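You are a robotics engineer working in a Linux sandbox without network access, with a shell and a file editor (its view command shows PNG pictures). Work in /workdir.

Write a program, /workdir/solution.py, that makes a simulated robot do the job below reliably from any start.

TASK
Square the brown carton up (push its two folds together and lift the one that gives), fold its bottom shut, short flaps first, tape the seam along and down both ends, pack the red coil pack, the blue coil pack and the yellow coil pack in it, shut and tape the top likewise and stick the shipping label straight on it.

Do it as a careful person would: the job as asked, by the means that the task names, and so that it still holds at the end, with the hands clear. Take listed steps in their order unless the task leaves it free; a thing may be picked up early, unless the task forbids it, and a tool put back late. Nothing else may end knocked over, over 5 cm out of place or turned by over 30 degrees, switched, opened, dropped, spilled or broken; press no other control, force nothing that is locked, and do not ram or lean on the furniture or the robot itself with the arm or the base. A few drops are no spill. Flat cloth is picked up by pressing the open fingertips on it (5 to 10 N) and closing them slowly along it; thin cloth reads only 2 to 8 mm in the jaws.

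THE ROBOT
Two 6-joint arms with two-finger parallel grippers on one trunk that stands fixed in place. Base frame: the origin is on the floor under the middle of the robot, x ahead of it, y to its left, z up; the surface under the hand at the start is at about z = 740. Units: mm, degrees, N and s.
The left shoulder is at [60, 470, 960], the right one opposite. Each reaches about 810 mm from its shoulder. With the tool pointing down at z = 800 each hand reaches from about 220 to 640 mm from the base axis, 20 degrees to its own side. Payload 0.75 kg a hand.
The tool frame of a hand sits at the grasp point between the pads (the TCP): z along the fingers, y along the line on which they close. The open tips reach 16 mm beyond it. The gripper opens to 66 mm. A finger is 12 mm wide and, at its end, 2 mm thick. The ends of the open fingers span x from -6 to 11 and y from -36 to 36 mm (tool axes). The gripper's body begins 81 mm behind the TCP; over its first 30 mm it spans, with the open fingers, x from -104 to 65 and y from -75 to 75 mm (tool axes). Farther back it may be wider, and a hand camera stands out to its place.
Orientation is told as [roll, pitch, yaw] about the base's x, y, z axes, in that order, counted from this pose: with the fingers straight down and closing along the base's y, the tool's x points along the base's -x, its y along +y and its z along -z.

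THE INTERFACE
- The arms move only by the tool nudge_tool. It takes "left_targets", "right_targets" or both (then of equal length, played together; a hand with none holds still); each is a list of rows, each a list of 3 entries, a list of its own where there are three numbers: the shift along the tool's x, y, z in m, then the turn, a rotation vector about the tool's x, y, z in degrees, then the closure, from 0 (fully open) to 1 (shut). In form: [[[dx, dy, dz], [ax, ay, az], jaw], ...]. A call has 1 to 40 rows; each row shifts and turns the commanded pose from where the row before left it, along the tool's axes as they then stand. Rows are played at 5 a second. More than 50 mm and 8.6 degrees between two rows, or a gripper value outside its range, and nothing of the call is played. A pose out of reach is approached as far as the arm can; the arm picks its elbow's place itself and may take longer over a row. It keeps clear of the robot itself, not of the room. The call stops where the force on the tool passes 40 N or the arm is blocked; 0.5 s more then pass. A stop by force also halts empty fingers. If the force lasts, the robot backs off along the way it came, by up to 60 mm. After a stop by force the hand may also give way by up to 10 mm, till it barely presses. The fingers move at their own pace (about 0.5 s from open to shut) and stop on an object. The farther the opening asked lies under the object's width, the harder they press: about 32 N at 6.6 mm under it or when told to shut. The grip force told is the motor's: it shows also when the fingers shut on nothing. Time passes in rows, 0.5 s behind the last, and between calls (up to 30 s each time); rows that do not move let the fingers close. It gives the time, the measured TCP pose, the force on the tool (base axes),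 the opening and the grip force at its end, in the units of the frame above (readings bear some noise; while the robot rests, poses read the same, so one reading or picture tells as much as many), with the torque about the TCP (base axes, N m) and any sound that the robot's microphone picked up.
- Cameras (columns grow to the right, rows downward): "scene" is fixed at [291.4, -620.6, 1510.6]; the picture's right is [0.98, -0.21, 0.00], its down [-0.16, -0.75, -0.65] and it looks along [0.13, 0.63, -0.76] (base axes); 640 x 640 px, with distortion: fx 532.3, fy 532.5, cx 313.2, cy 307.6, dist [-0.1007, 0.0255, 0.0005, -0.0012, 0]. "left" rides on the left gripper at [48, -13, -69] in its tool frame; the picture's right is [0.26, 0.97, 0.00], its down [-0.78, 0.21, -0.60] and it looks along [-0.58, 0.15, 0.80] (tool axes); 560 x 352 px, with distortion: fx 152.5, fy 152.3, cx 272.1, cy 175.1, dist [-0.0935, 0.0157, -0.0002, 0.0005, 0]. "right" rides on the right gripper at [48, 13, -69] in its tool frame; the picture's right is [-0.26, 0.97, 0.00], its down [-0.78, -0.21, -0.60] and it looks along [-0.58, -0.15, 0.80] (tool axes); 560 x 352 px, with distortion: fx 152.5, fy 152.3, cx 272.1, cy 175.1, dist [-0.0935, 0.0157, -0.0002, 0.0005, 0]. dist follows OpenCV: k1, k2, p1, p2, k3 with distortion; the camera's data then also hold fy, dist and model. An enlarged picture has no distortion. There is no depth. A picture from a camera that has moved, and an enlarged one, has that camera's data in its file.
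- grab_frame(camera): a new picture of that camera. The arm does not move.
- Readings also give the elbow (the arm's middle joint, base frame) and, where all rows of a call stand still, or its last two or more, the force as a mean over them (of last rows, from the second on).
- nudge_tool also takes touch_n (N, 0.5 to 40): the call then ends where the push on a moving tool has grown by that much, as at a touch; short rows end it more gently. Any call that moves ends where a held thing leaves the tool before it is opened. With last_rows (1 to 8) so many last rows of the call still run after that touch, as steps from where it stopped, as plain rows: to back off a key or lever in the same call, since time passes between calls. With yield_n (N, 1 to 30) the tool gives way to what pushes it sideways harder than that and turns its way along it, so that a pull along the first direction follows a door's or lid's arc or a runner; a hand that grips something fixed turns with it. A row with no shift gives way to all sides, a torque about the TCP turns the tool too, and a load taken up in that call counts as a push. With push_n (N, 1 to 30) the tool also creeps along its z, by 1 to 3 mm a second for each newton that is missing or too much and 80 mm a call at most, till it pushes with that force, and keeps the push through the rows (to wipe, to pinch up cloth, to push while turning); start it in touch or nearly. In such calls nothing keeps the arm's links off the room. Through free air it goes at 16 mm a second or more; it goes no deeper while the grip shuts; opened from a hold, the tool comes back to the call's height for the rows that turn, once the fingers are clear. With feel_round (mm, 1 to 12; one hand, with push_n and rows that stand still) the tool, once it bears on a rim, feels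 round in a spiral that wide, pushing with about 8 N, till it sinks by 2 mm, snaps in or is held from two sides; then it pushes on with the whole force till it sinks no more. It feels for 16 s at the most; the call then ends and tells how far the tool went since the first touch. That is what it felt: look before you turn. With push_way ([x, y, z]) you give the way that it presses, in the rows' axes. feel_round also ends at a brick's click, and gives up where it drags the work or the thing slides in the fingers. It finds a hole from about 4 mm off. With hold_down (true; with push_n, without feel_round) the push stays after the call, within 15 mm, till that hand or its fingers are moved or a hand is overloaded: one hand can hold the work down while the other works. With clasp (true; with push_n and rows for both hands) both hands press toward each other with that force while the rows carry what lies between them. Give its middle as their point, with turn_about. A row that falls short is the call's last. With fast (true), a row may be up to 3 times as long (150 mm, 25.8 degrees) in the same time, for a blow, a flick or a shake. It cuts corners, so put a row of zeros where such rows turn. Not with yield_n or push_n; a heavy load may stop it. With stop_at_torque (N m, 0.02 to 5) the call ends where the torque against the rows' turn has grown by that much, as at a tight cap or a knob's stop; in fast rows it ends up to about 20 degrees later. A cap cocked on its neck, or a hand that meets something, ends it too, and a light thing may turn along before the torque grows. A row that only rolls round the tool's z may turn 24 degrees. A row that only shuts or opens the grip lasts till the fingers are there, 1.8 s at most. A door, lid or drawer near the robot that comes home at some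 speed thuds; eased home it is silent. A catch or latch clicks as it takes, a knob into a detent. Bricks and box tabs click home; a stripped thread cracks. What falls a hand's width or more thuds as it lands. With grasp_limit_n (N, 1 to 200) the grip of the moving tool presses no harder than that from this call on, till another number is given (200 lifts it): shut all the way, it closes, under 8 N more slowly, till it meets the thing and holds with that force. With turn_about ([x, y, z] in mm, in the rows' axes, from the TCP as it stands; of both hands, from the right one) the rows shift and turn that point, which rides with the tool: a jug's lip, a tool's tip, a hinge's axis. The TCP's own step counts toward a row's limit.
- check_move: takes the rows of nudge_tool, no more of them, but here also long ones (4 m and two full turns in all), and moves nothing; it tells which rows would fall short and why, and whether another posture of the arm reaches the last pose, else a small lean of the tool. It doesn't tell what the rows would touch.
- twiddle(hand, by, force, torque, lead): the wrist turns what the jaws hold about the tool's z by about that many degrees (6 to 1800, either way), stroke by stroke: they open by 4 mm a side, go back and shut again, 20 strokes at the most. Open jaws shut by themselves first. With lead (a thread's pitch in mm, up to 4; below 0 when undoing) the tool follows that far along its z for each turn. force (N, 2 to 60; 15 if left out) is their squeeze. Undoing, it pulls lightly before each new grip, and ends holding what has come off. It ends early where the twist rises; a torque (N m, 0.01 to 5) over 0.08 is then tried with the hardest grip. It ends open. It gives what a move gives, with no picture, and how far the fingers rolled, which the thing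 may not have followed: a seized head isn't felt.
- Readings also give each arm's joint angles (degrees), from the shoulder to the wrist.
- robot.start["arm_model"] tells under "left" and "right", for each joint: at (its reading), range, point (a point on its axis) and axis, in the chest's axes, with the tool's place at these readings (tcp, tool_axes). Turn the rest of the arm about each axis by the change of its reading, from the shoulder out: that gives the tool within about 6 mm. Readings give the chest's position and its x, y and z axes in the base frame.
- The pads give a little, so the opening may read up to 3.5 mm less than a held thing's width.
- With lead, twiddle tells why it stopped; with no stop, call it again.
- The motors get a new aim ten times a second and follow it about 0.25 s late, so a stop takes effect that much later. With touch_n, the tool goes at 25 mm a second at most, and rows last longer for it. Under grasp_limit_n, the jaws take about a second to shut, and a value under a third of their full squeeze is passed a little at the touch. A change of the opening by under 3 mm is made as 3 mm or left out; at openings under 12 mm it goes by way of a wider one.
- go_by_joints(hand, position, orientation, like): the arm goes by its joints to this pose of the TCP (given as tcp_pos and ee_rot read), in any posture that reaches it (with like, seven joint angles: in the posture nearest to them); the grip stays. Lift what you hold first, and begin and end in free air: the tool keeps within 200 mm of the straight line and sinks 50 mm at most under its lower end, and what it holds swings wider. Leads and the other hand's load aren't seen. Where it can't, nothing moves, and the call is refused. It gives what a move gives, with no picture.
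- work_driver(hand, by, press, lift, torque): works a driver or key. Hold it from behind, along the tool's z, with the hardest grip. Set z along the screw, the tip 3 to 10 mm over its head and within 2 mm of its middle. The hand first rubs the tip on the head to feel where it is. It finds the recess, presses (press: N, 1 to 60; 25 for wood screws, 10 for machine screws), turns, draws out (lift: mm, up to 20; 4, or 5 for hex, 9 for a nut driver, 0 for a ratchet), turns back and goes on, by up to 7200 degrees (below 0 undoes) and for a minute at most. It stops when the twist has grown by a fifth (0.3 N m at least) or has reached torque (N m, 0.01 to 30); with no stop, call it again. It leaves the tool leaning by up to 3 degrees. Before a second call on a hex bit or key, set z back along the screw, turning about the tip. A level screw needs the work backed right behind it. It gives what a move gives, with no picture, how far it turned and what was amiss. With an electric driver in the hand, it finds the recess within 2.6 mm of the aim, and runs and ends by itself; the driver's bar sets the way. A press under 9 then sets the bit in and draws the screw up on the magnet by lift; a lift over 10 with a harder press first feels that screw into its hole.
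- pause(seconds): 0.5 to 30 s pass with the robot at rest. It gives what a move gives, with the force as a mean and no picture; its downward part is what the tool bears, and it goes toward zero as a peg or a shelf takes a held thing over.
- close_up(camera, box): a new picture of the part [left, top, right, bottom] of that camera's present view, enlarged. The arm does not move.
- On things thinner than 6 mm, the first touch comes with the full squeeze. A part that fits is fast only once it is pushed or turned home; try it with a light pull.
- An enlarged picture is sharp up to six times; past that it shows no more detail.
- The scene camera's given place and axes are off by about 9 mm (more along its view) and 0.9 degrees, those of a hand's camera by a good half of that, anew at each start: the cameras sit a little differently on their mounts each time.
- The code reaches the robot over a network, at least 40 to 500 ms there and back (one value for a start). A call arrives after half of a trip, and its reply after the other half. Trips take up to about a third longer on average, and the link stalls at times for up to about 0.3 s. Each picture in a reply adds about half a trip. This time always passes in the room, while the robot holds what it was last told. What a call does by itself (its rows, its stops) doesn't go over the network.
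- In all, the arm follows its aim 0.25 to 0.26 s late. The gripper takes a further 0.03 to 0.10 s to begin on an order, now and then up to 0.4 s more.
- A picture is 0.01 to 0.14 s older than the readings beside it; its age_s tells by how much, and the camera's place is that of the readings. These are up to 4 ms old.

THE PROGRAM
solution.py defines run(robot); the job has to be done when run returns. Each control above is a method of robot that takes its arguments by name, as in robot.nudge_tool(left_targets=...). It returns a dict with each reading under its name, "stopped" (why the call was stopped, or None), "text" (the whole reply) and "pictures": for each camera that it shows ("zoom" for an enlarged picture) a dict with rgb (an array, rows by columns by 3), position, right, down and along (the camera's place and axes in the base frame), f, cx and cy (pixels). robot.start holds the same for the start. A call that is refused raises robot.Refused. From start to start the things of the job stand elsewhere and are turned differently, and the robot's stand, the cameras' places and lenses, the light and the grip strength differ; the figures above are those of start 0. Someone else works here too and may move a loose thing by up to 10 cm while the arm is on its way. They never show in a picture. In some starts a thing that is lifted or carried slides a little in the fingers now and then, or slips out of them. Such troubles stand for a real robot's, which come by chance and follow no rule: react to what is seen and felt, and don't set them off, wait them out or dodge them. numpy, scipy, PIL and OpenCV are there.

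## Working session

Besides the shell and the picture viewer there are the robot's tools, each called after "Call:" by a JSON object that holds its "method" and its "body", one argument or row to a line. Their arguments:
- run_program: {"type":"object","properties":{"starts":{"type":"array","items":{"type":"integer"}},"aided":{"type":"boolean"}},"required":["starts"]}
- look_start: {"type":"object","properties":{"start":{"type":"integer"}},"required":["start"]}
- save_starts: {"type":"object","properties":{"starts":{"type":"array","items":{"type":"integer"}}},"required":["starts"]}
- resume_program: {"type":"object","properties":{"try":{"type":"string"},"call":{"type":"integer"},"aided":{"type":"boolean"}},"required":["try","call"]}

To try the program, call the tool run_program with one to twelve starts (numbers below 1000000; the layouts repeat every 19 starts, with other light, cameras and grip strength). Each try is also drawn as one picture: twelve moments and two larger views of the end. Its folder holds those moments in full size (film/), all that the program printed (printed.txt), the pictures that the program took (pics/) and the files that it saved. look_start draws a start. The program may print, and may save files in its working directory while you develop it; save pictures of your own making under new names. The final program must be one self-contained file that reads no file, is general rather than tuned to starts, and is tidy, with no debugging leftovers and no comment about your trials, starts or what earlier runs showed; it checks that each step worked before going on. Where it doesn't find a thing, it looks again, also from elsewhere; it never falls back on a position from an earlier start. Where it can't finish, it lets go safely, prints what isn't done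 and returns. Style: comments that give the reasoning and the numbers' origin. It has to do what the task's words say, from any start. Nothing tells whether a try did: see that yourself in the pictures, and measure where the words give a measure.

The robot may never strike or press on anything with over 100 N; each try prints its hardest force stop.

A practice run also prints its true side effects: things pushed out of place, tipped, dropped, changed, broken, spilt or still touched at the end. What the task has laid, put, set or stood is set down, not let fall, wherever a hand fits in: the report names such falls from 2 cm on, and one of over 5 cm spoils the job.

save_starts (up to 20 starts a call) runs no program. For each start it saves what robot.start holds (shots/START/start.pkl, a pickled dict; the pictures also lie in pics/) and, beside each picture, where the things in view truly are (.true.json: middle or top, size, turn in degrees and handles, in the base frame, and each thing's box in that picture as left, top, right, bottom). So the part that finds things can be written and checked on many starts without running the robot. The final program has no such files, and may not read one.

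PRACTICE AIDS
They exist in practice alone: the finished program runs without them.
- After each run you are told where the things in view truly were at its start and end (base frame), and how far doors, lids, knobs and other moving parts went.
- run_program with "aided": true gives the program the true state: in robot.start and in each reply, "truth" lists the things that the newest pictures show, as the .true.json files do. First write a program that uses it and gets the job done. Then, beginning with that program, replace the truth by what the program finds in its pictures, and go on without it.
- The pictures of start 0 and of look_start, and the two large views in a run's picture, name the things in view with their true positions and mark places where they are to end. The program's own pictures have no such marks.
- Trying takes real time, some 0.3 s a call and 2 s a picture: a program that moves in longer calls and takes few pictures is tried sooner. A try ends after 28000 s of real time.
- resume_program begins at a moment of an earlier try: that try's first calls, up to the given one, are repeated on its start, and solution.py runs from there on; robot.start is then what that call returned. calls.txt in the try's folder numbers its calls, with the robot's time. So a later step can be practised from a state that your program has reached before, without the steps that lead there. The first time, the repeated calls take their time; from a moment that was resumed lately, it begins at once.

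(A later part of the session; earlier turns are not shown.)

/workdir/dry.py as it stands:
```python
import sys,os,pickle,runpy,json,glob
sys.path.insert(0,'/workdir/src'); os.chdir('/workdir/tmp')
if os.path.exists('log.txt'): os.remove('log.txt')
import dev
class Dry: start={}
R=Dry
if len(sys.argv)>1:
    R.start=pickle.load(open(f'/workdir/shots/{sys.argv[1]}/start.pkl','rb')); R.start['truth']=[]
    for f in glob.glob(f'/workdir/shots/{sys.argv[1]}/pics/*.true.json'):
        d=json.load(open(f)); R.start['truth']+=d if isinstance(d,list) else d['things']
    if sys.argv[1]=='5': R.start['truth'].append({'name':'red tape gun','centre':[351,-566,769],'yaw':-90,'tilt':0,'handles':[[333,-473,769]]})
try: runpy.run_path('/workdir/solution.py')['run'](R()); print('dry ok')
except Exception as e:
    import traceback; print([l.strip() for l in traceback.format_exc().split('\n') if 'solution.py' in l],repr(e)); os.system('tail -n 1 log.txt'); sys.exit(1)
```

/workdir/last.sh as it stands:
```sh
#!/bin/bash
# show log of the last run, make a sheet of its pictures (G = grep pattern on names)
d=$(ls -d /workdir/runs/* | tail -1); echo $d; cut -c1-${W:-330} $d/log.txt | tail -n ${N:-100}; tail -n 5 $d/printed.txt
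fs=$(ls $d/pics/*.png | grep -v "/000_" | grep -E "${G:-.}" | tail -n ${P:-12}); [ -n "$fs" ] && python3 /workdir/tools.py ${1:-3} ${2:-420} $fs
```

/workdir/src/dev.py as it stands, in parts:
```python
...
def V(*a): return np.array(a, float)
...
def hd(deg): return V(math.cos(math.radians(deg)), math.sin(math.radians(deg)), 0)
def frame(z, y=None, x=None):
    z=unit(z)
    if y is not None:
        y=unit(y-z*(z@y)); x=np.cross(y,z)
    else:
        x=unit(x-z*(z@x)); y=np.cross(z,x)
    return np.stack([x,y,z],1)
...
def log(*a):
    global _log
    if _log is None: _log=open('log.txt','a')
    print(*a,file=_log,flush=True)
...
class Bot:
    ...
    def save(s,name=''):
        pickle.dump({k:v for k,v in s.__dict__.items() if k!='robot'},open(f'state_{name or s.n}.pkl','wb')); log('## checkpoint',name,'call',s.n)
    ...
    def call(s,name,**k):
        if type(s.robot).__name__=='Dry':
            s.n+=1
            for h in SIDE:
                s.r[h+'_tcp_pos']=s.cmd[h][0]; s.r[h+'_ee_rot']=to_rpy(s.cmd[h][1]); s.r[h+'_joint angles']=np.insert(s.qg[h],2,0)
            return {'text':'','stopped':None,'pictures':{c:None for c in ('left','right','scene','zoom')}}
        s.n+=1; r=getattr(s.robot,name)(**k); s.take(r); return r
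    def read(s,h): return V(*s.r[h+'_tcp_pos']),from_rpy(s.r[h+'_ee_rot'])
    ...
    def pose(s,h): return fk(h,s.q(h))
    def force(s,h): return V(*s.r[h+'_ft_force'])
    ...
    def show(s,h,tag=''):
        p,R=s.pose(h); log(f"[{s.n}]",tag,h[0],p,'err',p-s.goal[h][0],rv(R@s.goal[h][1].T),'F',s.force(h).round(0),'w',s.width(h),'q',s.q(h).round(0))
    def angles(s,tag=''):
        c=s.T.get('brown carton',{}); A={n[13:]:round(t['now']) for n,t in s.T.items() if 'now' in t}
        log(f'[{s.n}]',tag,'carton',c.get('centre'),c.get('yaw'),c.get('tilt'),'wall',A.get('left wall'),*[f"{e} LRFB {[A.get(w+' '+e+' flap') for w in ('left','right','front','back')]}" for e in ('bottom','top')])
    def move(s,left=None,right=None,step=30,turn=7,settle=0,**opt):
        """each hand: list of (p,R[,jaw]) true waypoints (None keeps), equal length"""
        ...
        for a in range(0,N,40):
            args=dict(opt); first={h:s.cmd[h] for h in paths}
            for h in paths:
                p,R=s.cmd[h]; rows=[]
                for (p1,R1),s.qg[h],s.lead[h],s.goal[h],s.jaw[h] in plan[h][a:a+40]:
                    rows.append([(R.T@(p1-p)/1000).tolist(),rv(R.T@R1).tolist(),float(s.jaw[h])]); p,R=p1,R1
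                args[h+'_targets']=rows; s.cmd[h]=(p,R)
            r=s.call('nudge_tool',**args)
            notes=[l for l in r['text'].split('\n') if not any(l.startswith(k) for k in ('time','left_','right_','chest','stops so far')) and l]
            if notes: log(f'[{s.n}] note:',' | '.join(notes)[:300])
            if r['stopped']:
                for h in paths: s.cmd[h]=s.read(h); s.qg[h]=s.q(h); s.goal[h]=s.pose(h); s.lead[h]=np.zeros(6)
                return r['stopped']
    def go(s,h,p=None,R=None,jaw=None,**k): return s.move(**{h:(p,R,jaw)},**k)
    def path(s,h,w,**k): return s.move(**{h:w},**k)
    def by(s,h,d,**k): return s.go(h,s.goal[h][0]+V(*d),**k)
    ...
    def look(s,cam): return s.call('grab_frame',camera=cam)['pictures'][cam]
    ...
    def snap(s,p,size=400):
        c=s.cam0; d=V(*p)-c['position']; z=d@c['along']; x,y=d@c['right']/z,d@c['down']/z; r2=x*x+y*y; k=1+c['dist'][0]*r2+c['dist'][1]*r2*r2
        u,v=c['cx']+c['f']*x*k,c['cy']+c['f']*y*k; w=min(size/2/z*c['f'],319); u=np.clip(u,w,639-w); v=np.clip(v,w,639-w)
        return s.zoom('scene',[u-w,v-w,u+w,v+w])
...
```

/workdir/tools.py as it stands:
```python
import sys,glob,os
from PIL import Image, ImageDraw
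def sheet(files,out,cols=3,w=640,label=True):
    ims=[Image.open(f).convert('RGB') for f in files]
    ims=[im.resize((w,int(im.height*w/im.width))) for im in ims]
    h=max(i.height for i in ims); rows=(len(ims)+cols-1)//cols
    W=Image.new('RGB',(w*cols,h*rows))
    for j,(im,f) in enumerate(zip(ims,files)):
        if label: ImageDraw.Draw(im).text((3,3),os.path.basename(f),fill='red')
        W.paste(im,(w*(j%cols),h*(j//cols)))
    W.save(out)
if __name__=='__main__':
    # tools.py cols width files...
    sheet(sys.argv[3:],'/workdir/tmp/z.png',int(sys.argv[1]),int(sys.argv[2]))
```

View /workdir/tmp/z.png

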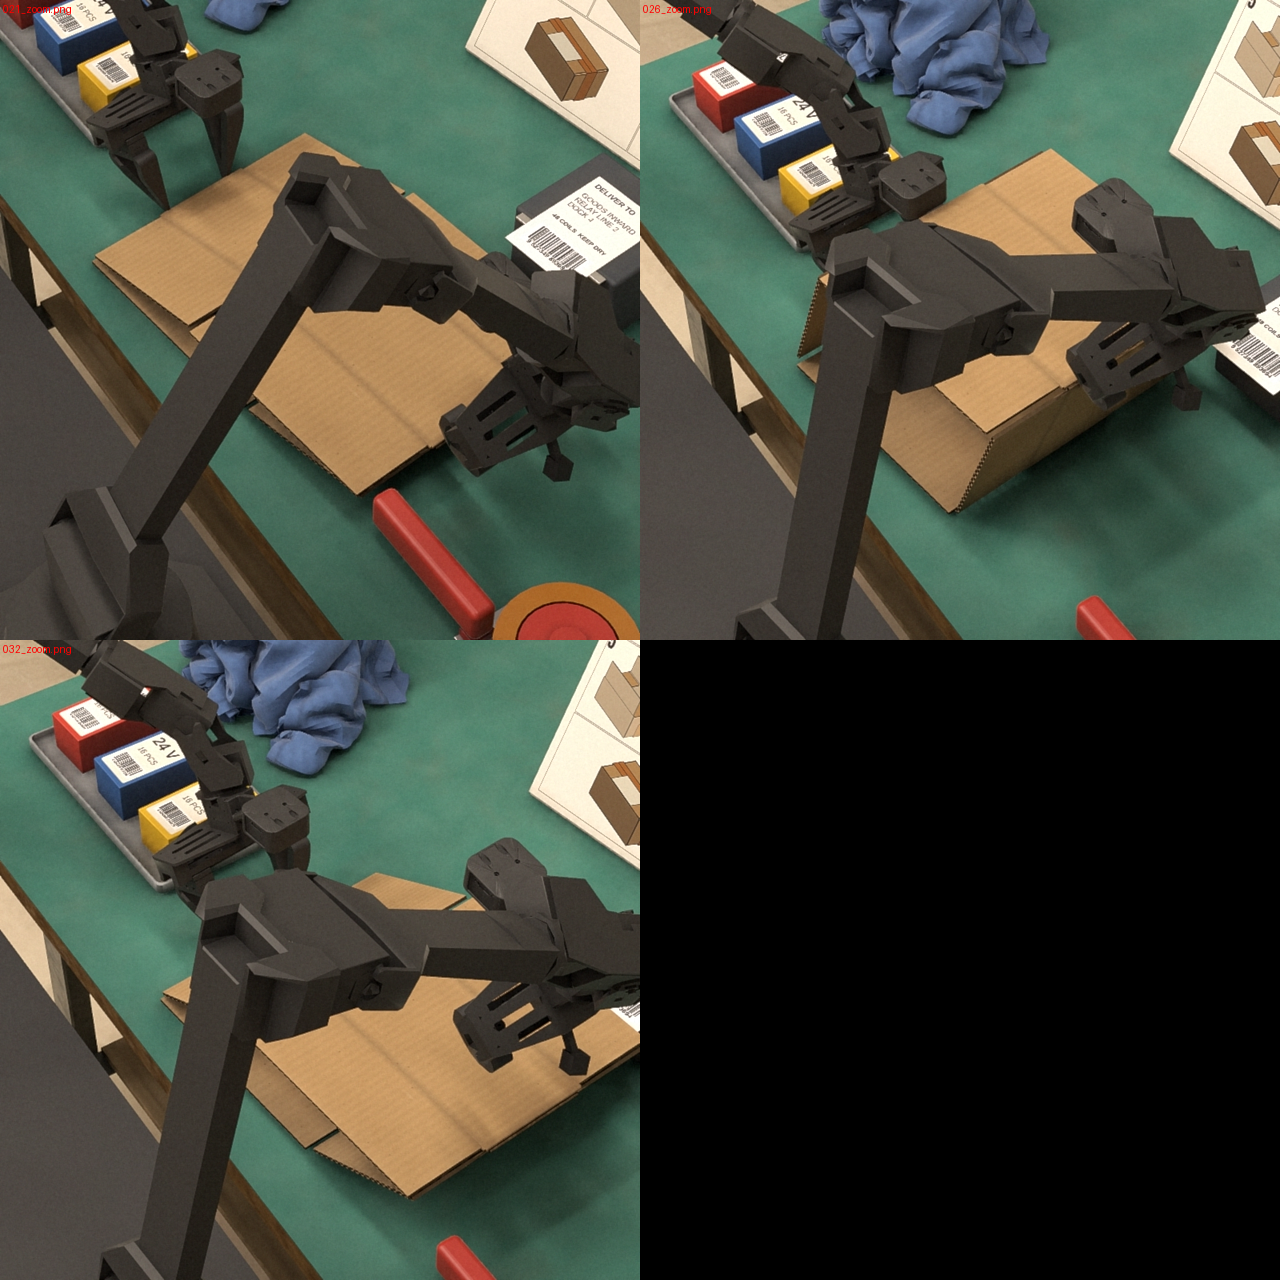

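```bash
cd /workdir; cat > solution.py <<'EOF'
import sys; sys.path.insert(0,'/workdir/src')
from dev import *
def hook(P,d,lean,depth):
    R=frame(-Z*math.cos(math.radians(lean))+d*math.sin(math.radians(lean)),x=-d)
    return P+R[:,0]*6+R[:,2]*(depth-16),R
def run(robot):
    b=Bot(robot,start=5)
    first=True
    for ll,rl in ((-8,-8),(0,0),(20,-8),(-8,20),(20,20)):
        c=b.T['brown carton']; e=hd(c['yaw']); f=np.cross(Z,e); O=V(*c['centre']); O[2]=740
        A=O-112*e+Z*6; C=O+262*e+Z*9
        L=lambda s,z=0: hook(A+e*s+Z*z,e,ll,4-(2 if ll>10 else 0)); R=lambda s,z=0: hook(C-e*s+Z*z,-e,rl,6)
        if first: b.move(left=L(-12,60),right=R(-12,60)); first=False
        b.move(left=L(-10),right=R(-10),step=10)
        b.move(left=L(1),right=R(5),step=3); b.show('left'); b.show('right')
        b.go('right',*R(6,22),step=4); b.angles(f'{ll} {rl}')
        for s in (9,12,15,18,22,26):
            b.go('right',*R(s,22),step=3); p=b.pose('right')[0]
            c=b.T['brown carton']; w=b.T['brown carton left wall']['now']
            log('   s',s,'err',p-b.goal['right'][0],'F',b.force('right').round(0),'wall',w,'z',c['centre'][2])
            if w>7: break
        b.look('right')
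        b.go('right',*R(4,0),step=3); b.move(left=L(-10),right=R(-10),step=4); b.angles('down')
EOF
python3 dry.py 5
```

```text
!! ik trouble left 15 17 [396.2  -7.1 827.7] [ 55.3  66.6  21.4  -3.   98.6 -18.1] None
["try: runpy.run_path('/workdir/solution.py')['run'](R()); print('dry ok')", 'File "/workdir/solution.py", line 13, in run'] RuntimeError('ik')
```

```bash
cd /workdir; python3 - <<'EOF'
s=open('solution.py').read()
s=s.replace("((-8,-8),(0,0),(20,-8),(-8,20),(20,20))","((20,-8),(20,0),(20,20),(32,0),(32,-8))")
s=s.replace("hook(A+e*s+Z*z,e,ll,4-(2 if ll>10 else 0))","hook(A+e*s+Z*(z-7+12*math.sin(math.radians(ll))),e,ll,0)")
open('solution.py','w').write(s)
EOF
python3 dry.py 5
```

```text
dry ok
```

Call:
{"method": "run_program", "body": {
  "starts": [5],
  "aided": true
}}

```text
start 5: the program ran to its end; ended at 76 s after 61 calls; force stops 0; side effects: none; picture: runs/025_start5/film.png
truly, at the start (base frame, mm): brown carton middle [412.0, -144.0, 742.0], turned -83.0 degrees; red coil pack middle [423.0, 302.0, 766.0], turned -88.0 degrees; brown carton inside top [368.0, -150.0, 819.0], turned -83.0 degrees; blue coil pack middle [425.0, 214.0, 766.0], turned -90.0 degrees; yellow coil pack middle [426.0, 126.0, 766.0], turned -87.0 degrees; shipping label middle [619.0, -307.0, 815.0], turned -84.0 degrees; grey pack tray middle [425.0, 214.0, 747.0], turned -89.0 degrees; brown carton front bottom flap middle [324.0, -156.0, 742.0], turned to 0.0 degrees (shut 90.0, open 0.0); brown carton left bottom flap middle [324.0, -121.0, 749.0], turned to 0.0 degrees (shut 90.0, open 0.0); brown carton left wall middle [408.0, -110.0, 749.0], turned to 2.0 degrees (shut 90.0, open 0.0); brown carton back bottom flap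 middle [344.0, -305.0, 751.0], turned to 0.2 degrees (shut 90.0, open 0.0); brown carton back wall middle [432.0, -293.0, 751.0], turned to 178.0 degrees (shut 90.0, open 0.0); blue work shirt middle [625.0, 288.0, 784.0], its own corners (two of the hem, then the upper outer ends) [[533.0, 280.0, 743.0], [636.0, 306.0, 742.0], [545.0, 164.0, 752.0], [558.0, 347.0, 741.0]], the middle of its top edge [734.0, 257.0, 745.0], 12% lying open; brown carton right wall middle [436.0, -328.0, 744.0], turned to 2.0 degrees (shut 90.0, open 0.0); brown carton left top flap middle [492.0, -99.0, 749.0], turned to 0.0 degrees (shut 90.0, open 0.0); brown carton front top flap middle [501.0, -133.0, 742.0], turned to 0.0 degrees (shut 90.0, open 0.0)
truly, at the end (base frame, mm): brown carton middle [414.0, -137.0, 742.0], turned -83.0 degrees; red coil pack middle [423.0, 302.0, 766.0], turned -88.0 degrees; brown carton inside top [369.0, -143.0, 818.0], turned -83.0 degrees; blue coil pack middle [425.0, 214.0, 766.0], turned -90.0 degrees; yellow coil pack middle [426.0, 126.0, 766.0], turned -87.0 degrees; shipping label middle [619.0, -307.0, 815.0], turned -84.0 degrees; brown carton right wall middle [437.0, -321.0, 744.0], turned to 2.0 degrees (shut 90.0, open 0.0); brown carton left wall middle [409.0, -102.0, 748.0], turned to 2.0 degrees (shut 90.0, open 0.0); brown carton left top flap middle [493.0, -91.0, 748.0], turned to 0.0 degrees (shut 90.0, open 0.0); brown carton back wall middle [433.0, -286.0, 751.0], turned to 178.0 degrees (shut 90.0, open 0.0); brown carton left bottom flap middle [325.0, -113.0, 748.0], turned to 0.0 degrees (shut 90.0, open 0.0); brown carton back bottom flap middle [345.0, -297.0, 751.0], turned to 0.3 degrees (shut 90.0, open 0.0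); brown carton back top flap middle [521.0, -274.0, 751.0], turned to 0.0 degrees (shut 90.0, open 0.0); brown carton front top flap middle [502.0, -126.0, 742.0], turned to 0.1 degrees (shut 90.0, open 0.0); brown carton front bottom flap middle [325.0, -149.0, 742.0], turned to 0.1 degrees (shut 90.0, open 0.0); red tape gun middle [351.0, -566.0, 769.0], turned -90.0 degrees
truly, parts that move: brown carton front bottom flap turns from 90 (shut) to 0 (open) degrees: 0 at the start, 0 to 0.1 on the way, 0.1 at the end; brown carton left bottom flap turns from 90 (shut) to 0 (open) degrees: 0 at the start, 0 to 0 on the way, 0 at the end; brown carton left wall turns from 90 (shut) to 0 (open) degrees: 2 at the start, 2 to 2 on the way, 2 at the end; brown carton back bottom flap turns from 90 (shut) to 0 (open) degrees: 0.2 at the start, 0.2 to 0.3 on the way, 0.3 at the end; brown carton back wall turns from 90 (shut) to 0 (open) degrees: 178 at the start, 178 to 178 on the way, 178 at the end; brown carton right wall turns from 90 (shut) to 0 (open) degrees: 2 at the start, 2 to 2 on the way, 2 at the end; brown carton left top flap turns from 90 (shut) to 0 (open) degrees: 0 at the start, 0 to 0 on the way, 0 at the end; brown carton front top flap turns from 90 (shut) to 0 (open) degrees: 0 at the start, 0 to 0.1 on the way, 0.1 at the end
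```

```bash
cd /workdir; ./last.sh 2 560
```

```text
/workdir/runs/025_start5
[4] 20 -8 carton [414.0, -139.0, 742.0] -83.0 0 wall 2 bottom LRFB [0, None, 0, 0] top LRFB [0, 0, 0, 0]
[5] note: right joints allow a turn about the tool's z of: [240.0, -100.0]
   s 9 err [-0.9  3.1 -2.1] F [ 0. -1. -6.] wall 2.0 z 742.0
[6] note: right joints allow a turn about the tool's z of: [240.0, -100.0]
   s 12 err [-1.4  2.4 -1.9] F [-4. -2. -4.] wall 2.0 z 742.0
[7] note: right joints allow a turn about the tool's z of: [240.0, -100.0]
   s 15 err [-1.4  2.5 -1.6] F [-1. -2. -2.] wall 2.0 z 742.0
[8] note: right joints allow a turn about the tool's z of: [240.0, -100.0]
   s 18 err [-1.4  3.  -0.7] F [-8. -3. -2.] wall 2.0 z 742.0
[9] note: right joints allow a turn about the tool's z of: [240.0, -100.0]
   s 22 err [-1.7  3.1 -0.5] F [-4. -2.  2.] wall 2.0 z 742.0
[10] note: right joints allow a turn about the tool's z of: [240.0, -100.0]
   s 26 err [-0.8  2.5  0. ] F [-10.  -4.   2.] wall 2.0 z 742.0
[12] note: right joints allow a turn about the tool's z of: [240.0, -100.0]
[13] note: left joints allow a turn about the tool's z of: [130.0, -210.0] | right joints allow a turn about the tool's z of: [240.0, -100.0]
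[13] down carton [414.0, -139.0, 742.0] -83.0 0 wall 2 bottom LRFB [0, 0, 0, 0] top LRFB [0, 0, 0, 0]
[14] note: left joints allow a turn about the tool's z of: [130.0, -220.0] | right joints allow a turn about the tool's z of: [260.0, -90.0]
[15] note: left joints allow a turn about the tool's z of: [130.0, -210.0] | right joints allow a turn about the tool's z of: [250.0, -90.0]
[15]  l [400.6 -14.9 758.5] err [1.4 2.9 2.4] [ 0.5  0.1 -0.4] F [-15.  22.  14.] w 66.0 q [ 52.  52.  67.  15.  45. -41.]
[15]  r [ 446.1 -397.8  759.2] err [0.1 2.3 0.2] [ 0.9 -0.1 -0.4] F [-10.  -3.   4.] w 66.0 q [ 10.  30. 111.   1.  39. -87.]
[16] note: right joints allow a turn about the tool's z of: [250.0, -90.0]
[16] 20 0 carton [414.0, -135.0, 742.0] -83.0 0 wall 2 bottom LRFB [0, 0, 0, 0] top LRFB [0, 0, 0, 0]
[17] note: right joints allow a turn about the tool's z of: [250.0, -90.0]
   s 9 err [-1.6  1.6 -2.2] F [ 0. -1. -8.] wall 2.0 z 742.0
[18] note: right joints allow a turn about the tool's z of: [250.0, -90.0]
   s 12 err [-0.8  2.  -1.3] F [-4. -1. -5.] wall 2.0 z 742.0
[19] note: right joints allow a turn about the tool's z of: [250.0, -90.0]
   s 15 err [-1.1  2.9 -1.2] F [ 0. -2. -3.] wall 2.0 z 742.0
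[20] note: right joints allow a turn about the tool's z of: [250.0, -90.0]
   s 18 err [-1.1  2.8 -1.1] F [ 2.  0. -2.] wall 2.0 z 742.0
[21] note: right joints allow a turn about the tool's z of: [250.0, -90.0]
   s 22 err [-0.7  3.  -0.3] F [-7. -2. -2.] wall 2.0 z 742.0
[22] note: right joints allow a turn about the tool's z of: [250.0, -90.0]
   s 26 err [-0.7  2.6  0. ] F [-5. -3. -1.] wall 2.0 z 742.0
[24] note: right joints allow a turn about the tool's z of: [250.0, -90.0]
[25] note: left joints allow a turn about the tool's z of: [130.0, -220.0] | right joints allow a turn about the tool's z of: [260.0, -90.0]
[25] down carton [415.0, -137.0, 746.0] -83.0 2 wall 2 bottom LRFB [0, 0, 0, 0] top LRFB [0, 0, 0, 0]
[26] note: left joints allow a turn about the tool's z of: [130.0, -220.0] | right joints allow a turn about the tool's z of: [290.0, -60.0]
[27] note: left joints allow a turn about the tool's z of: [130.0, -210.0] | right joints allow a turn about the tool's z of: [290.0, -60.0]
[27]  l [401.8 -12.6 758.7] err [1.6 3.2 2.6] [ 0.5 -0.1 -0.2] F [-15.  22.  12.] w 66.0 q [ 51.  52.  68.  14.  44. -41.]
[27]  r [ 447.9 -402.8  761.1] err [ 0.5 -1.8  4.7] [ 1.2  0.4 -0.9] F [ 2. -9. 18.] w 66.0 q [  -1.   32.  109.   30.   45. -119.]
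[28] note: right joints allow a turn about the tool's z of: [280.0, -60.0]
[28] 20 20 carton [414.0, -137.0, 742.0] -83.0 0 wall 2 bottom LRFB [0, 0, 0, 0] top LRFB [0, 0, 0, 0]
[29] note: right joints allow a turn about the tool's z of: [280.0, -60.0]
   s 9 err [-2.7  3.3 -3.3] F [10. -1. -7.] wall 2.0 z 742.0
[30] note: right joints allow a turn about the tool's z of: [280.0, -60.0]
   s 12 err [-2.9  3.3 -3.5] F [12. -1. -7.] wall 2.0 z 742.0
[31] note: right joints allow a turn about the tool's z of: [280.0, -60.0]
   s 15 err [-3.1  3.  -3.1] F [10. -0. -6.] wall 2.0 z 742.0
[32] note: right joints allow a turn about the tool's z of: [280.0, -60.0]
   s 18 err [-1.9  4.4 -2.4] F [ 9.  0. -6.] wall 2.0 z 742.0
[33] note: right joints allow a turn about the tool's z of: [280.0, -60.0]
   s 22 err [-1.7  3.7 -2.3] F [ 9. -2. -4.] wall 2.0 z 742.0
[34] note: right joints allow a turn about the tool's z of: [280.0, -60.0]
   s 26 err [-1.5  2.9 -2.3] F [13.  0. -5.] wall 2.0 z 742.0
[36] note: right joints allow a turn about the tool's z of: [290.0, -60.0]
[37] note: left joints allow a turn about the tool's z of: [130.0, -220.0] | right joints allow a turn about the tool's z of: [290.0, -60.0]
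[37] down carton [415.0, -137.0, 742.0] -83.0 0 wall 2 bottom LRFB [0, 0, 0, 0] top LRFB [0, 0, 0, 0]
[38] note: left joints allow a turn about the tool's z of: [110.0, -240.0] | right joints allow a turn about the tool's z of: [260.0, -90.0]
[39] note: left joints allow a turn about the tool's z of: [110.0, -240.0] | right joints allow a turn about the tool's z of: [250.0, -90.0]
[39]  l [403.  -10.6 758.9] err [3.2 2.8 3.2] [-0.   0.  -0.1] F [-12.  18.  13.] w 66.0 q [ 49.  49.  80.  37.  30. -63.]
[39]  r [ 445.3 -396.9  756.2] err [-1.8  1.1 -2.8] [ 0.4  0.3 -0.2] F [ 3. -1. -5.] w 66.0 q [ 10.  30. 110.   1.  39. -87.]
[40] note: right joints allow a turn about the tool's z of: [250.0, -90.0]
[40] 32 0 carton [414.0, -133.0, 742.0] -83.0 0 wall 2 bottom LRFB [0, 0, 0, 0] top LRFB [0, 0, 0, 0]
[41] note: right joints allow a turn about the tool's z of: [250.0, -90.0]
   s 9 err [-4.1  0.8 -4.9] F [-2. -2. -8.] wall 2.0 z 742.0
[42] note: right joints allow a turn about the tool's z of: [250.0, -90.0]
   s 12 err [-3.8  1.3 -4.5] F [-2. -2. -6.] wall 2.0 z 742.0
[43] note: right joints allow a turn about the tool's z of: [250.0, -90.0]
   s 15 err [-2.3  1.7 -3.6] F [-3. -1. -5.] wall 2.0 z 742.0
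[44] note: right joints allow a turn about the tool's z of: [250.0, -90.0]
   s 18 err [-1.9  1.4 -3.2] F [-3. -2. -4.] wall 2.0 z 742.0
[45] note: right joints allow a turn about the tool's z of: [250.0, -90.0]
   s 22 err [-1.7  1.3 -2.9] F [-1. -1. -4.] wall 2.0 z 742.0
[46] note: right joints allow a turn about the tool's z of: [250.0, -90.0]
   s 26 err [-0.5  2.3 -1.2] F [-6. -2. -3.] wall 2.0 z 742.0
[48] note: right joints allow a turn about the tool's z of: [250.0, -90.0]
[49] note: left joints allow a turn about the tool's z of: [100.0, -240.0] | right joints allow a turn about the tool's z of: [260.0, -90.0]
[49] down carton [415.0, -139.0, 746.0] -83.0 2 wall 2 bottom LRFB [0, 0, 0, 0] top LRFB [0, 0, 0, 0]
[50] note: left joints allow a turn about the tool's z of: [110.0, -240.0] | right joints allow a turn about the tool's z of: [240.0, -100.0]
[51] note: left joints allow a turn about the tool's z of: [110.0, -240.0] | right joints allow a turn about the tool's z of: [240.0, -100.0]
[51]  l [402.9 -12.  758.8] err [3.1 3.4 3.1] [-0.  -0.1 -0.1] F [-12.  19.  13.] w 66.0 q [ 49.  49.  79.  37.  30. -63.]
[51]  r [ 445.3 -397.1  756.5] err [-1.6  1.5 -3.2] [ 0.2  0.7 -0. ] F [-11.  -5.   4.] w 66.0 q [ 15.  31. 109. -11.  42. -74.]
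[52] note: right joints allow a turn about the tool's z of: [240.0, -100.0]
[52] 32 -8 carton [414.0, -136.0, 742.0] -83.0 0 wall 2 bottom LRFB [0, 0, 0, 0] top LRFB [0, 0, 0, 0]
[53] note: right joints allow a turn about the tool's z of: [240.0, -100.0]
   s 9 err [-2.   2.9 -3.2] F [ 1. -2. -7.] wall 2.0 z 742.0
[54] note: right joints allow a turn about the tool's z of: [240.0, -100.0]
   s 12 err [-2.3  3.4 -2.6] F [-1. -1. -5.] wall 2.0 z 742.0
[55] note: right joints allow a turn about the tool's z of: [240.0, -100.0]
   s 15 err [-2.1  4.  -2.5] F [-4. -2. -4.] wall 2.0 z 742.0
[56] note: right joints allow a turn about the tool's z of: [240.0, -100.0]
   s 18 err [-1.7  3.7 -1.9] F [-7. -2. -2.] wall 2.0 z 742.0
[57] note: right joints allow a turn about the tool's z of: [240.0, -100.0]
   s 22 err [-1.3  4.4 -1.1] F [-4. -1. -0.] wall 2.0 z 742.0
[58] note: right joints allow a turn about the tool's z of: [240.0, -110.0]
   s 26 err [-1.3  4.  -0.5] F [-8. -3.  2.] wall 2.0 z 742.0
[60] note: right joints allow a turn about the tool's z of: [240.0, -100.0]
[61] note: left joints allow a turn about the tool's z of: [110.0, -240.0] | right joints allow a turn about the tool's z of: [240.0, -100.0]
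[61] down carton [414.0, -137.0, 742.0] -83.0 0 wall 2 bottom LRFB [0, 0, 0, 0] top LRFB [0, 0, 0, 0]
```

```bash
cd /workdir; sed -i "s/if not any(l.startswith(k) for k in ('time','left_','right_','chest','stops so far')) and l\]/if not any(l.startswith(k) for k in ('time','left_','right_','chest','stops so far')) and l and 'joints allow' not in l]/" src/dev.py; cat > solution.py <<'EOF'
import sys; sys.path.insert(0,'/workdir/src')
from dev import *
def hook(P,d,lean,depth):
    R=frame(-Z*math.cos(math.radians(lean))+d*math.sin(math.radians(lean)),x=-d)
    return P+R[:,0]*6+R[:,2]*(depth-16),R
def run(robot):
    b=Bot(robot,start=5)
    first=True
    for ll,rl in ((20,-8),(20,0),(20,20),(32,0),(32,-8)):
        c=b.T['brown carton']; e=hd(c['yaw']); f=np.cross(Z,e); O=V(*c['centre']); O[2]=740
        A=O-112*e+Z*6; C=O+262*e+Z*9
        L=lambda s,z=0: hook(A+e*s+Z*(z-4+12*math.sin(math.radians(ll))),e,ll,0); R=lambda s,z=0: hook(C-e*s+Z*z,-e,rl,6)
        if first: b.move(left=L(-12,60),right=R(-12,60)); first=False
        b.move(left=L(-10),right=R(-10),step=10)
        b.move(left=L(8),right=R(8),step=3)
        for s in range(11,40,3):
            b.go('right',*R(s),step=3)
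            if (b.pose('right')[0]-b.goal['right'][0])@e>4: break
        b.show('left'); b.show('right')
        b.go('right',*R(s,18),step=4); b.angles(f'{ll} {rl}')
        for s in range(s+3,s+20,3):
            b.go('right',*R(s,18),step=3); p=b.pose('right')[0]
            c=b.T['brown carton']; w=b.T['brown carton left wall']['now']
            log('   s',s,'err',(p-b.goal['right'][0]).round(0),'F',b.force('right').round(0),'wall',w,'z',c['centre'][2])
            if w>7: break
        b.look('right')
        b.go('right',*R(s-6,0),step=3); b.move(left=L(-10),right=R(-10),step=4); log('down',b.T['brown carton left wall']['now'])
EOF
python3 dry.py 5
```

```text
dry ok
```

Call:
{"method": "run_program", "body": {
  "starts": [5],
  "aided": true
}}

```text
start 5: the program ran to its end; ended at 79 s after 66 calls; force stops 0; side effects: none; picture: runs/026_start5/film.png
truly, at the start (base frame, mm): brown carton middle [412.0, -144.0, 742.0], turned -83.0 degrees; red coil pack middle [423.0, 302.0, 766.0], turned -88.0 degrees; brown carton inside top [368.0, -150.0, 819.0], turned -83.0 degrees; blue coil pack middle [425.0, 214.0, 766.0], turned -90.0 degrees; yellow coil pack middle [426.0, 126.0, 766.0], turned -87.0 degrees; shipping label middle [619.0, -307.0, 815.0], turned -84.0 degrees; grey pack tray middle [425.0, 214.0, 747.0], turned -89.0 degrees; brown carton front bottom flap middle [324.0, -156.0, 742.0], turned to 0.0 degrees (shut 90.0, open 0.0); brown carton left bottom flap middle [324.0, -121.0, 749.0], turned to 0.0 degrees (shut 90.0, open 0.0); brown carton left wall middle [408.0, -110.0, 749.0], turned to 2.0 degrees (shut 90.0, open 0.0); brown carton back bottom flap middle [344.0, -305.0, 751.0], turned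 to 0.2 degrees (shut 90.0, open 0.0); brown carton back wall middle [432.0, -293.0, 751.0], turned to 178.0 degrees (shut 90.0, open 0.0); blue work shirt middle [625.0, 288.0, 784.0], its own corners (two of the hem, then the upper outer ends) [[533.0, 280.0, 743.0], [636.0, 306.0, 742.0], [545.0, 164.0, 752.0], [558.0, 347.0, 741.0]], the middle of its top edge [734.0, 257.0, 745.0], 12% lying open; brown carton right wall middle [436.0, -328.0, 744.0], turned to 2.0 degrees (shut 90.0, open 0.0); brown carton left top flap middle [492.0, -99.0, 749.0], turned to 0.0 degrees (shut 90.0, open 0.0); brown carton front top flap middle [501.0, -133.0, 742.0], turned to 0.0 degrees (shut 90.0, open 0.0)
truly, at the end (base frame, mm): brown carton middle [419.0, -122.0, 742.0], turned -85.0 degrees; red coil pack middle [423.0, 302.0, 766.0], turned -88.0 degrees; brown carton inside top [374.0, -126.0, 818.0], turned -85.0 degrees; blue coil pack middle [425.0, 214.0, 766.0], turned -90.0 degrees; yellow coil pack middle [426.0, 126.0, 766.0], turned -87.0 degrees; shipping label middle [619.0, -307.0, 815.0], turned -84.0 degrees; brown carton left wall middle [416.0, -87.0, 748.0], turned to 2.0 degrees (shut 90.0, open 0.0); brown carton right wall middle [434.0, -307.0, 744.0], turned to 2.0 degrees (shut 90.0, open 0.0); brown carton left bottom flap middle [331.0, -94.0, 748.0], turned to -0.1 degrees (shut 90.0, open 0.0); brown carton right bottom flap middle [349.0, -314.0, 745.0], turned to 0.2 degrees (shut 90.0, open 0.0); brown carton left top flap middle [501.0, -80.0, 748.0], turned to -0.0 degrees (shut 90.0, open 0.0); brown carton back wall middle [431.0, -272.0, 751.0], turned to 178.0 degrees (shut 90.0, open 0.0); brown carton back bottom flap middle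 [342.0, -279.0, 751.0], turned to 0.2 degrees (shut 90.0, open 0.0); brown carton front bottom flap middle [330.0, -130.0, 742.0], turned to 0.3 degrees (shut 90.0, open 0.0); brown carton front top flap middle [507.0, -115.0, 742.0], turned to 0.3 degrees (shut 90.0, open 0.0); brown carton back top flap middle [519.0, -265.0, 751.0], turned to 0.0 degrees (shut 90.0, open 0.0)
truly, parts that move: brown carton front bottom flap turns from 90 (shut) to 0 (open) degrees: 0 at the start, 0 to 0.4 on the way, 0.3 at the end; brown carton left bottom flap turns from 90 (shut) to 0 (open) degrees: 0 at the start, -0.1 to 0 on the way, -0.1 at the end; brown carton left wall turns from 90 (shut) to 0 (open) degrees: 2 at the start, 2 to 2.1 on the way, 2 at the end; brown carton back bottom flap turns from 90 (shut) to 0 (open) degrees: 0.2 at the start, 0.2 to 0.3 on the way, 0.2 at the end; brown carton back wall turns from 90 (shut) to 0 (open) degrees: 178 at the start, 177.9 to 178 on the way, 178 at the end; brown carton right wall turns from 90 (shut) to 0 (open) degrees: 2 at the start, 2 to 2.1 on the way, 2 at the end; brown carton left top flap turns from 90 (shut) to 0 (open) degrees: 0 at the start, 0 to 0 on the way, -0 at the end; brown carton front top flap turns from 90 (shut) to 0 (open) degrees: 0 at the start, 0 to 0.3 on the way, 0.3 at the end
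```

```bash
cd /workdir; W=130 ./last.sh 2 560
```

```text
/workdir/runs/026_start5
[4]  l [401.2 -22.9 758.3] err [ 3.2  6.9 -0.8] [1.3 0.3 0.5] F [-16.  27.  12.] w 65.5 q [ 52.  54.  64.  13.  47. -38.]
[4]  r [ 440.9 -404.9  755.8] err [-2.2 -7.3 -3.9] [-0.1  0.7 -0.5] F [-11. -12.   4.] w 65.8 q [ 14.  31. 111. -12.  41. -74.]
[5] 20 -8 carton [415.0, -141.0, 747.0] -83.0 3 wall 2 bottom LRFB [0, None, 0, 0] top LRFB [0, 0, 0, 0]
   s 14 err [ -2. -10.  -4.] F [ -1. -11.  -8.] wall 2.0 z 747.0
   s 17 err [ -1. -12.  -4.] F [ -0. -14.  -5.] wall 2.0 z 747.0
   s 20 err [ -1. -15.  -4.] F [ -2. -16.  -5.] wall 2.0 z 747.0
   s 23 err [ -1. -18.  -3.] F [ -4. -19.  -1.] wall 2.0 z 747.0
   s 26 err [  1. -21.  -3.] F [ -8. -23.   0.] wall 2.0 z 748.0
   s 29 err [  1. -24.  -2.] F [ -6. -24.   2.] wall 2.0 z 748.0
down 2.0
[17]  l [404.4 -19.8 758.3] err [ 3.5  5.9 -0.8] [ 0.9  0.2 -0.3] F [-17.  28.  12.] w 66.0 q [ 52.  54.  64.  14.  46. -40.]
[17]  r [ 448.2 -401.2  757.3] err [ 1.8 -6.1 -1.7] [ 0.4 -0.1 -0.5] F [ -4. -10.  -1.] w 66.0 q [ 10.  30. 110.   1.  39. -87.]
[18] 20 0 carton [416.0, -138.0, 747.0] -84.0 2 wall 2 bottom LRFB [0, 0, 0, 0] top LRFB [0, 0, 0, 0]
   s 14 err [ 1. -8. -3.] F [  2. -10.  -6.] wall 2.0 z 747.0
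   s 17 err [  2. -11.  -2.] F [  5. -13.  -5.] wall 2.0 z 747.0
   s 20 err [  3. -14.  -2.] F [  6. -13.  -4.] wall 2.0 z 747.0
   s 23 err [  3. -17.  -2.] F [  7. -16.  -4.] wall 2.0 z 747.0
   s 26 err [  4. -20.  -2.] F [ -0. -20.  -3.] wall 2.0 z 747.0
   s 29 err [  4. -22.  -2.] F [  0. -23.  -2.] wall 2.0 z 747.0
down 2.0
[30]  l [407.  -15.2 758.6] err [ 3.1  6.3 -0.5] [1.  0.  0.2] F [-16.  27.  13.] w 66.0 q [ 51.  54.  65.  14.  46. -41.]
[30]  r [ 446.  -398.4  757.3] err [ 2.9 -3.7  1. ] [ 0.4 -0.1 -0.9] F [ 10. -10.   6.] w 66.0 q [   0.   32.  111.   30.   43. -1
[31] 20 20 carton [416.0, -134.0, 746.0] -85.0 2 wall 2 bottom LRFB [0, 0, 0, 0] top LRFB [0, 0, 0, 0]
   s 14 err [ 1. -7. -3.] F [  8. -10.  -8.] wall 2.0 z 746.0
   s 17 err [  1. -10.  -3.] F [  5. -13.  -7.] wall 2.0 z 746.0
   s 20 err [  1. -13.  -3.] F [ 13. -15.  -7.] wall 2.0 z 746.0
   s 23 err [  2. -15.  -3.] F [  9. -16.  -6.] wall 2.0 z 746.0
   s 26 err [  2. -18.  -3.] F [ 11. -19.  -6.] wall 2.0 z 746.0
   s 29 err [  3. -21.  -3.] F [  9. -22.  -6.] wall 2.0 z 746.0
down 2.0
[43]  l [409.4  -9.7 759.2] err [4.6 5.2 0.4] [ 0.4 -0.2 -0.1] F [-12.  21.  12.] w 65.5 q [ 48.  49.  78.  36.  32. -65.]
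[43]  r [ 438.1 -395.3  757.9] err [ 0.7 -7.3 -1.1] [-0.2  0.3 -0.1] F [ -8. -12.  -2.] w 66.0 q [ 11.  29. 112.  -0.  39. -83.]
[44] 32 0 carton [418.0, -131.0, 747.0] -85.0 3 wall 2 bottom LRFB [0, 0, 0, 0] top LRFB [0, 0, 0, 0]
   s 14 err [  1. -10.  -3.] F [ 8. -9. -6.] wall 2.0 z 747.0
   s 17 err [  1. -13.  -3.] F [  7. -12.  -4.] wall 2.0 z 747.0
   s 20 err [  2. -16.  -3.] F [ -0. -16.  -4.] wall 2.0 z 747.0
   s 23 err [  2. -18.  -3.] F [ -4. -20.  -2.] wall 2.0 z 747.0
   s 26 err [  2. -21.  -3.] F [ -4. -21.  -2.] wall 2.1 z 747.0
   s 29 err [  3. -23.  -2.] F [ -5. -24.  -1.] wall 2.1 z 747.0
down 2.0
[56]  l [412.1  -4.  759.3] err [4.3 5.9 0.5] [ 0.5 -0.3 -0.3] F [-13.  21.  13.] w 65.8 q [ 47.  49.  78.  37.  32. -66.]
[56]  r [ 439.4 -389.2  756.4] err [-0.9 -7.7 -3.4] [-0.4  0.7 -0.5] F [-10. -13.   5.] w 66.0 q [ 16.  31. 110. -12.  42. -69.]
[57] 32 -8 carton [418.0, -125.0, 747.0] -85.0 3 wall 2 bottom LRFB [0, 0, 0, 0] top LRFB [0, 0, 0, 0]
   s 14 err [ -0. -10.  -3.] F [ -2. -12.  -7.] wall 2.0 z 747.0
   s 17 err [  1. -13.  -2.] F [ -2. -14.  -2.] wall 2.0 z 747.0
   s 20 err [  2. -16.  -1.] F [ -7. -19.  -0.] wall 2.0 z 748.0
   s 23 err [  2. -18.  -1.] F [ -2. -18.   3.] wall 2.0 z 748.0
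   s 26 err [  2. -21.  -1.] F [-10. -24.   3.] wall 2.0 z 748.0
   s 29 err [  2. -23.  -3.] F [ -6. -25.   6.] wall 2.0 z 747.0
down 2.0
```

```bash
cd /workdir
cat > solution.py <<'EOF'
import sys; sys.path.insert(0,'/workdir/src')
from dev import *
def hook(P,d,lean):
    R=frame(-Z*math.cos(math.radians(lean))+d*math.sin(math.radians(lean)),x=-d)
    return P+R[:,0]*6-R[:,2]*16,R
def run(robot):
    b=Bot(robot,start=5)
    c=b.T['brown carton']; e=hd(c['yaw']); f=np.cross(Z,e); O=V(*c['centre']); O[2]=740
    A=O-110*e; C=O+260*e
    L=lambda s,z=0,t=16: hook(A+e*s+Z*(z+17*math.sin(math.radians(t))),e,t); R=lambda s,z=0: hook(C-e*s+Z*(z+9),-e,33)
    b.move(left=L(-12,60),right=R(-12,60))
    b.move(left=L(-8,-2),right=R(-8,-3),step=10)
    b.move(left=L(6,-2),right=R(8,-3),step=3)
    b.push['right']=(-e*12,V(-6,0,16)); b.go('right',settle=3); b.show('left'); b.show('right')
    c=b.T['brown carton']; e=hd(c['yaw']); O=V(*c['centre']); O[2]=740; A=O-110*e; B=O+110*e+4*Z
    def d(t): return e*math.cos(math.radians(t))+Z*math.sin(math.radians(t))
    def arc(t): return hook(B+150*d(t),-e,np.interp(t,[20,70,85,140],[33,8,0,-25]))
    def swing(a0,a1,N,left=None):
        b.push['right']=(-d((a0+a1)/2)*N,V(-6,0,16)); w=[arc(t) for t in np.linspace(a0,a1,5)]
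        b.move(right=w,left=None if left is None else [L(2,0,t) for t in np.linspace(*left,5)],step=6); b.show('right'); b.angles(f'aim {a1}')
    swing(4,12,16); b.look('right')
    swing(14,30,10); swing(34,50,8,(16,30)); swing(54,72,8); b.look('right'); b.save('72')
    b.by('left',-e*25+Z*30); b.by('left',-e*120+Z*140); b.angles('left gone')
    swing(74,90,6); swing(94,110,5); b.look('right'); b.save('110')
    del b.push['right']; b.path('right',[arc(t) for t in range(105,79,-5)],step=6); b.angles()
    b.by('right',e*40+Z*20); b.angles('released')
    b.call('pause',seconds=10); b.angles('10s'); b.snap(O+Z*60,550); b.save('sq')
EOF
python3 dry.py 5
```

```text
dry ok
```

Call:
{"method": "run_program", "body": {
  "starts": [5],
  "aided": true
}}

```text
start 5: the program ran to its end; ended at 45 s after 19 calls; force stops 0; side effects: none; picture: runs/027_start5/film.png
truly, at the start (base frame, mm): brown carton middle [412.0, -144.0, 742.0], turned -83.0 degrees; red coil pack middle [423.0, 302.0, 766.0], turned -88.0 degrees; brown carton inside top [368.0, -150.0, 819.0], turned -83.0 degrees; blue coil pack middle [425.0, 214.0, 766.0], turned -90.0 degrees; yellow coil pack middle [426.0, 126.0, 766.0], turned -87.0 degrees; shipping label middle [619.0, -307.0, 815.0], turned -84.0 degrees; grey pack tray middle [425.0, 214.0, 747.0], turned -89.0 degrees; brown carton front bottom flap middle [324.0, -156.0, 742.0], turned to 0.0 degrees (shut 90.0, open 0.0); brown carton left bottom flap middle [324.0, -121.0, 749.0], turned to 0.0 degrees (shut 90.0, open 0.0); brown carton left wall middle [408.0, -110.0, 749.0], turned to 2.0 degrees (shut 90.0, open 0.0); brown carton back bottom flap middle [344.0, -305.0, 751.0], turned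 to 0.2 degrees (shut 90.0, open 0.0); brown carton back wall middle [432.0, -293.0, 751.0], turned to 178.0 degrees (shut 90.0, open 0.0); blue work shirt middle [625.0, 288.0, 784.0], its own corners (two of the hem, then the upper outer ends) [[533.0, 280.0, 743.0], [636.0, 306.0, 742.0], [545.0, 164.0, 752.0], [558.0, 347.0, 741.0]], the middle of its top edge [734.0, 257.0, 745.0], 12% lying open; brown carton right wall middle [436.0, -328.0, 744.0], turned to 2.0 degrees (shut 90.0, open 0.0); brown carton left top flap middle [492.0, -99.0, 749.0], turned to 0.0 degrees (shut 90.0, open 0.0); brown carton front top flap middle [501.0, -133.0, 742.0], turned to 0.0 degrees (shut 90.0, open 0.0)
truly, at the end (base frame, mm): brown carton middle [418.0, -135.0, 742.0], turned -84.0 degrees; red coil pack middle [423.0, 302.0, 766.0], turned -88.0 degrees; brown carton inside top [374.0, -140.0, 818.0], turned -84.0 degrees; blue coil pack middle [425.0, 214.0, 766.0], turned -90.0 degrees; yellow coil pack middle [426.0, 126.0, 766.0], turned -87.0 degrees; shipping label middle [619.0, -307.0, 815.0], turned -84.0 degrees; brown carton back wall middle [429.0, -236.0, 856.0], turned to 132.8 degrees (shut 90.0, open 0.0); brown carton right wall middle [436.0, -296.0, 797.0], turned to 47.2 degrees (shut 90.0, open 0.0); brown carton back bottom flap middle [341.0, -246.0, 855.0], turned to 0.3 degrees (shut 90.0, open 0.0); brown carton back top flap middle [518.0, -226.0, 856.0], turned to 0.0 degrees (shut 90.0, open 0.0); brown carton right bottom flap middle [352.0, -306.0, 797.0], turned to -0.0 degrees (shut 90.0, open 0.0); brown carton right top flap middle [521.0, -287.0, 797.0], turned to -0.0 degrees (shut 90.0, open 0.0); grey pack tray middle [425.0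, 214.0, 747.0], turned -89.0 degrees; brown carton left wall middle [411.0, -75.0, 800.0], turned to 47.2 degrees (shut 90.0, open 0.0); brown carton left bottom flap middle [327.0, -84.0, 800.0], turned to 0.0 degrees (shut 90.0, open 0.0); brown carton left top flap middle [496.0, -65.0, 800.0], turned to 0.0 degrees (shut 90.0, open 0.0)
truly, parts that move: brown carton front bottom flap turns from 90 (shut) to 0 (open) degrees: 0 at the start, 0 to 0 on the way, 0 at the end; brown carton left bottom flap turns from 90 (shut) to 0 (open) degrees: 0 at the start, 0 to 0 on the way, 0 at the end; brown carton left wall turns from 90 (shut) to 0 (open) degrees: 2 at the start, 2 to 108.6 on the way, 47.2 at the end; brown carton back bottom flap turns from 90 (shut) to 0 (open) degrees: 0.2 at the start, 0.2 to 0.3 on the way, 0.3 at the end; brown carton back wall turns from 90 (shut) to 0 (open) degrees: 178 at the start, 71.4 to 178 on the way, 132.8 at the end; brown carton right wall turns from 90 (shut) to 0 (open) degrees: 2 at the start, 2 to 108.6 on the way, 47.2 at the end; brown carton left top flap turns from 90 (shut) to 0 (open) degrees: 0 at the start, 0 to 0 on the way, 0 at the end; brown carton front top flap turns from 90 (shut) to 0 (open) degrees: 0 at the start, 0 to 0.6 on the way, 0.6 at the end
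```

```bash
cd /workdir; W=150 ./last.sh 2 560
```

```text
/workdir/runs/027_start5
[4]  l [405.1 -23.  758.2] err [7.  7.7 1.8] [ 1.  -0.3 -0.2] F [-12.  25.  14.] w 65.8 q [ 53.  56.  58.   9.  53. -35.]
[4]  r [ 446.3 -409.   758.1] err [ 1.9 -1.2  2. ] [ 0.7 -0.4 -1. ] F [ 10. -18.   0.] w 66.0 q [  -7.   36.  108.   43.   53. -135.]
[5]  r [ 437.3 -406.9  777.3] err [-6.   3.1 -8. ] [ 1.7  1.1 -0.4] F [ 11. -16.  -8.] w 66.0 q [  -7.   33.  110.   42.   55. -133.]
[5] aim 12 carton [417.0, -139.0, 742.0] -84.0 0 wall 9 bottom LRFB [0, None, 0, 0] top LRFB [0, 0, 0, 0]
[7]  r [ 436.4 -392.6  821.4] err [-5.  -0.3 -8.9] [ 1.   1.5 -0.6] F [ 10. -12.  -3.] w 65.8 q [  -3.   24.  111.   35.   56. -121.]
[7] aim 30 carton [417.0, -140.0, 742.0] -84.0 0 wall 27 bottom LRFB [0, 0, 0, 0] top LRFB [0, 0, 0, 0]
[8]  r [ 432.9 -359.5  863. ] err [-4.8 -2.6 -9.3] [ 0.5  1.7 -0.9] F [-2. -9. -3.] w 65.8 q [   7.   17.  109.   22.   57. -101.]
[8] aim 50 carton [417.0, -137.0, 743.0] -84.0 1 wall 46 bottom LRFB [0, 0, 0, 0] top LRFB [0, 0, 1, 0]
[9]  r [ 429.8 -311.   895.3] err [-2.3 -6.7 -6.5] [-0.3  1.2 -1.1] F [ -9. -13.  10.] w 65.3 q [ 20.  15. 103.   8.  62. -79.]
[9] aim 72 carton [417.0, -138.0, 744.0] -84.0 1 wall 68 bottom LRFB [0, 0, 0, 0] top LRFB [0, 0, 1, 0]
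## checkpoint 72 call 10
[12] left gone carton [417.0, -136.0, 742.0] -84.0 0 wall 67 bottom LRFB [0, 0, 0, 0] top LRFB [0, 0, 1, 0]
[13]  r [ 425.3 -257.7  908. ] err [-1.8 -2.  -2.2] [-0.3  0.8 -0.7] F [-12. -10.  15.] w 65.3 q [ 31.  19.  94.  -2.  69. -63.]
[13] aim 90 carton [418.0, -136.0, 742.0] -84.0 0 wall 86 bottom LRFB [0, 0, 0, 0] top LRFB [0, 0, 1, 0]
[14]  r [ 418.1 -198.5  901. ] err [-3.3  3.6 -0.8] [ 0.1  0.2 -0.4] F [-11.  -5.  14.] w 65.3 q [ 41.  27.  83.  -9.  77. -52.]
[14] aim 110 carton [418.0, -136.0, 742.0] -84.0 0 wall 108 bottom LRFB [0, 0, 0, 0] top LRFB [0, 0, 1, 0]
## checkpoint 110 call 15
[16]  carton [418.0, -135.0, 742.0] -84.0 0 wall 76 bottom LRFB [0, 0, 0, 0] top LRFB [0, 0, 1, 0]
[17] released carton [418.0, -135.0, 742.0] -84.0 0 wall 47 bottom LRFB [0, 0, 0, 0] top LRFB [0, 0, 1, 0]
[18] 10s carton [418.0, -135.0, 742.0] -84.0 0 wall 47 bottom LRFB [0, 0, 0, 0] top LRFB [0, 0, 1, 0]
## checkpoint sq call 19
```

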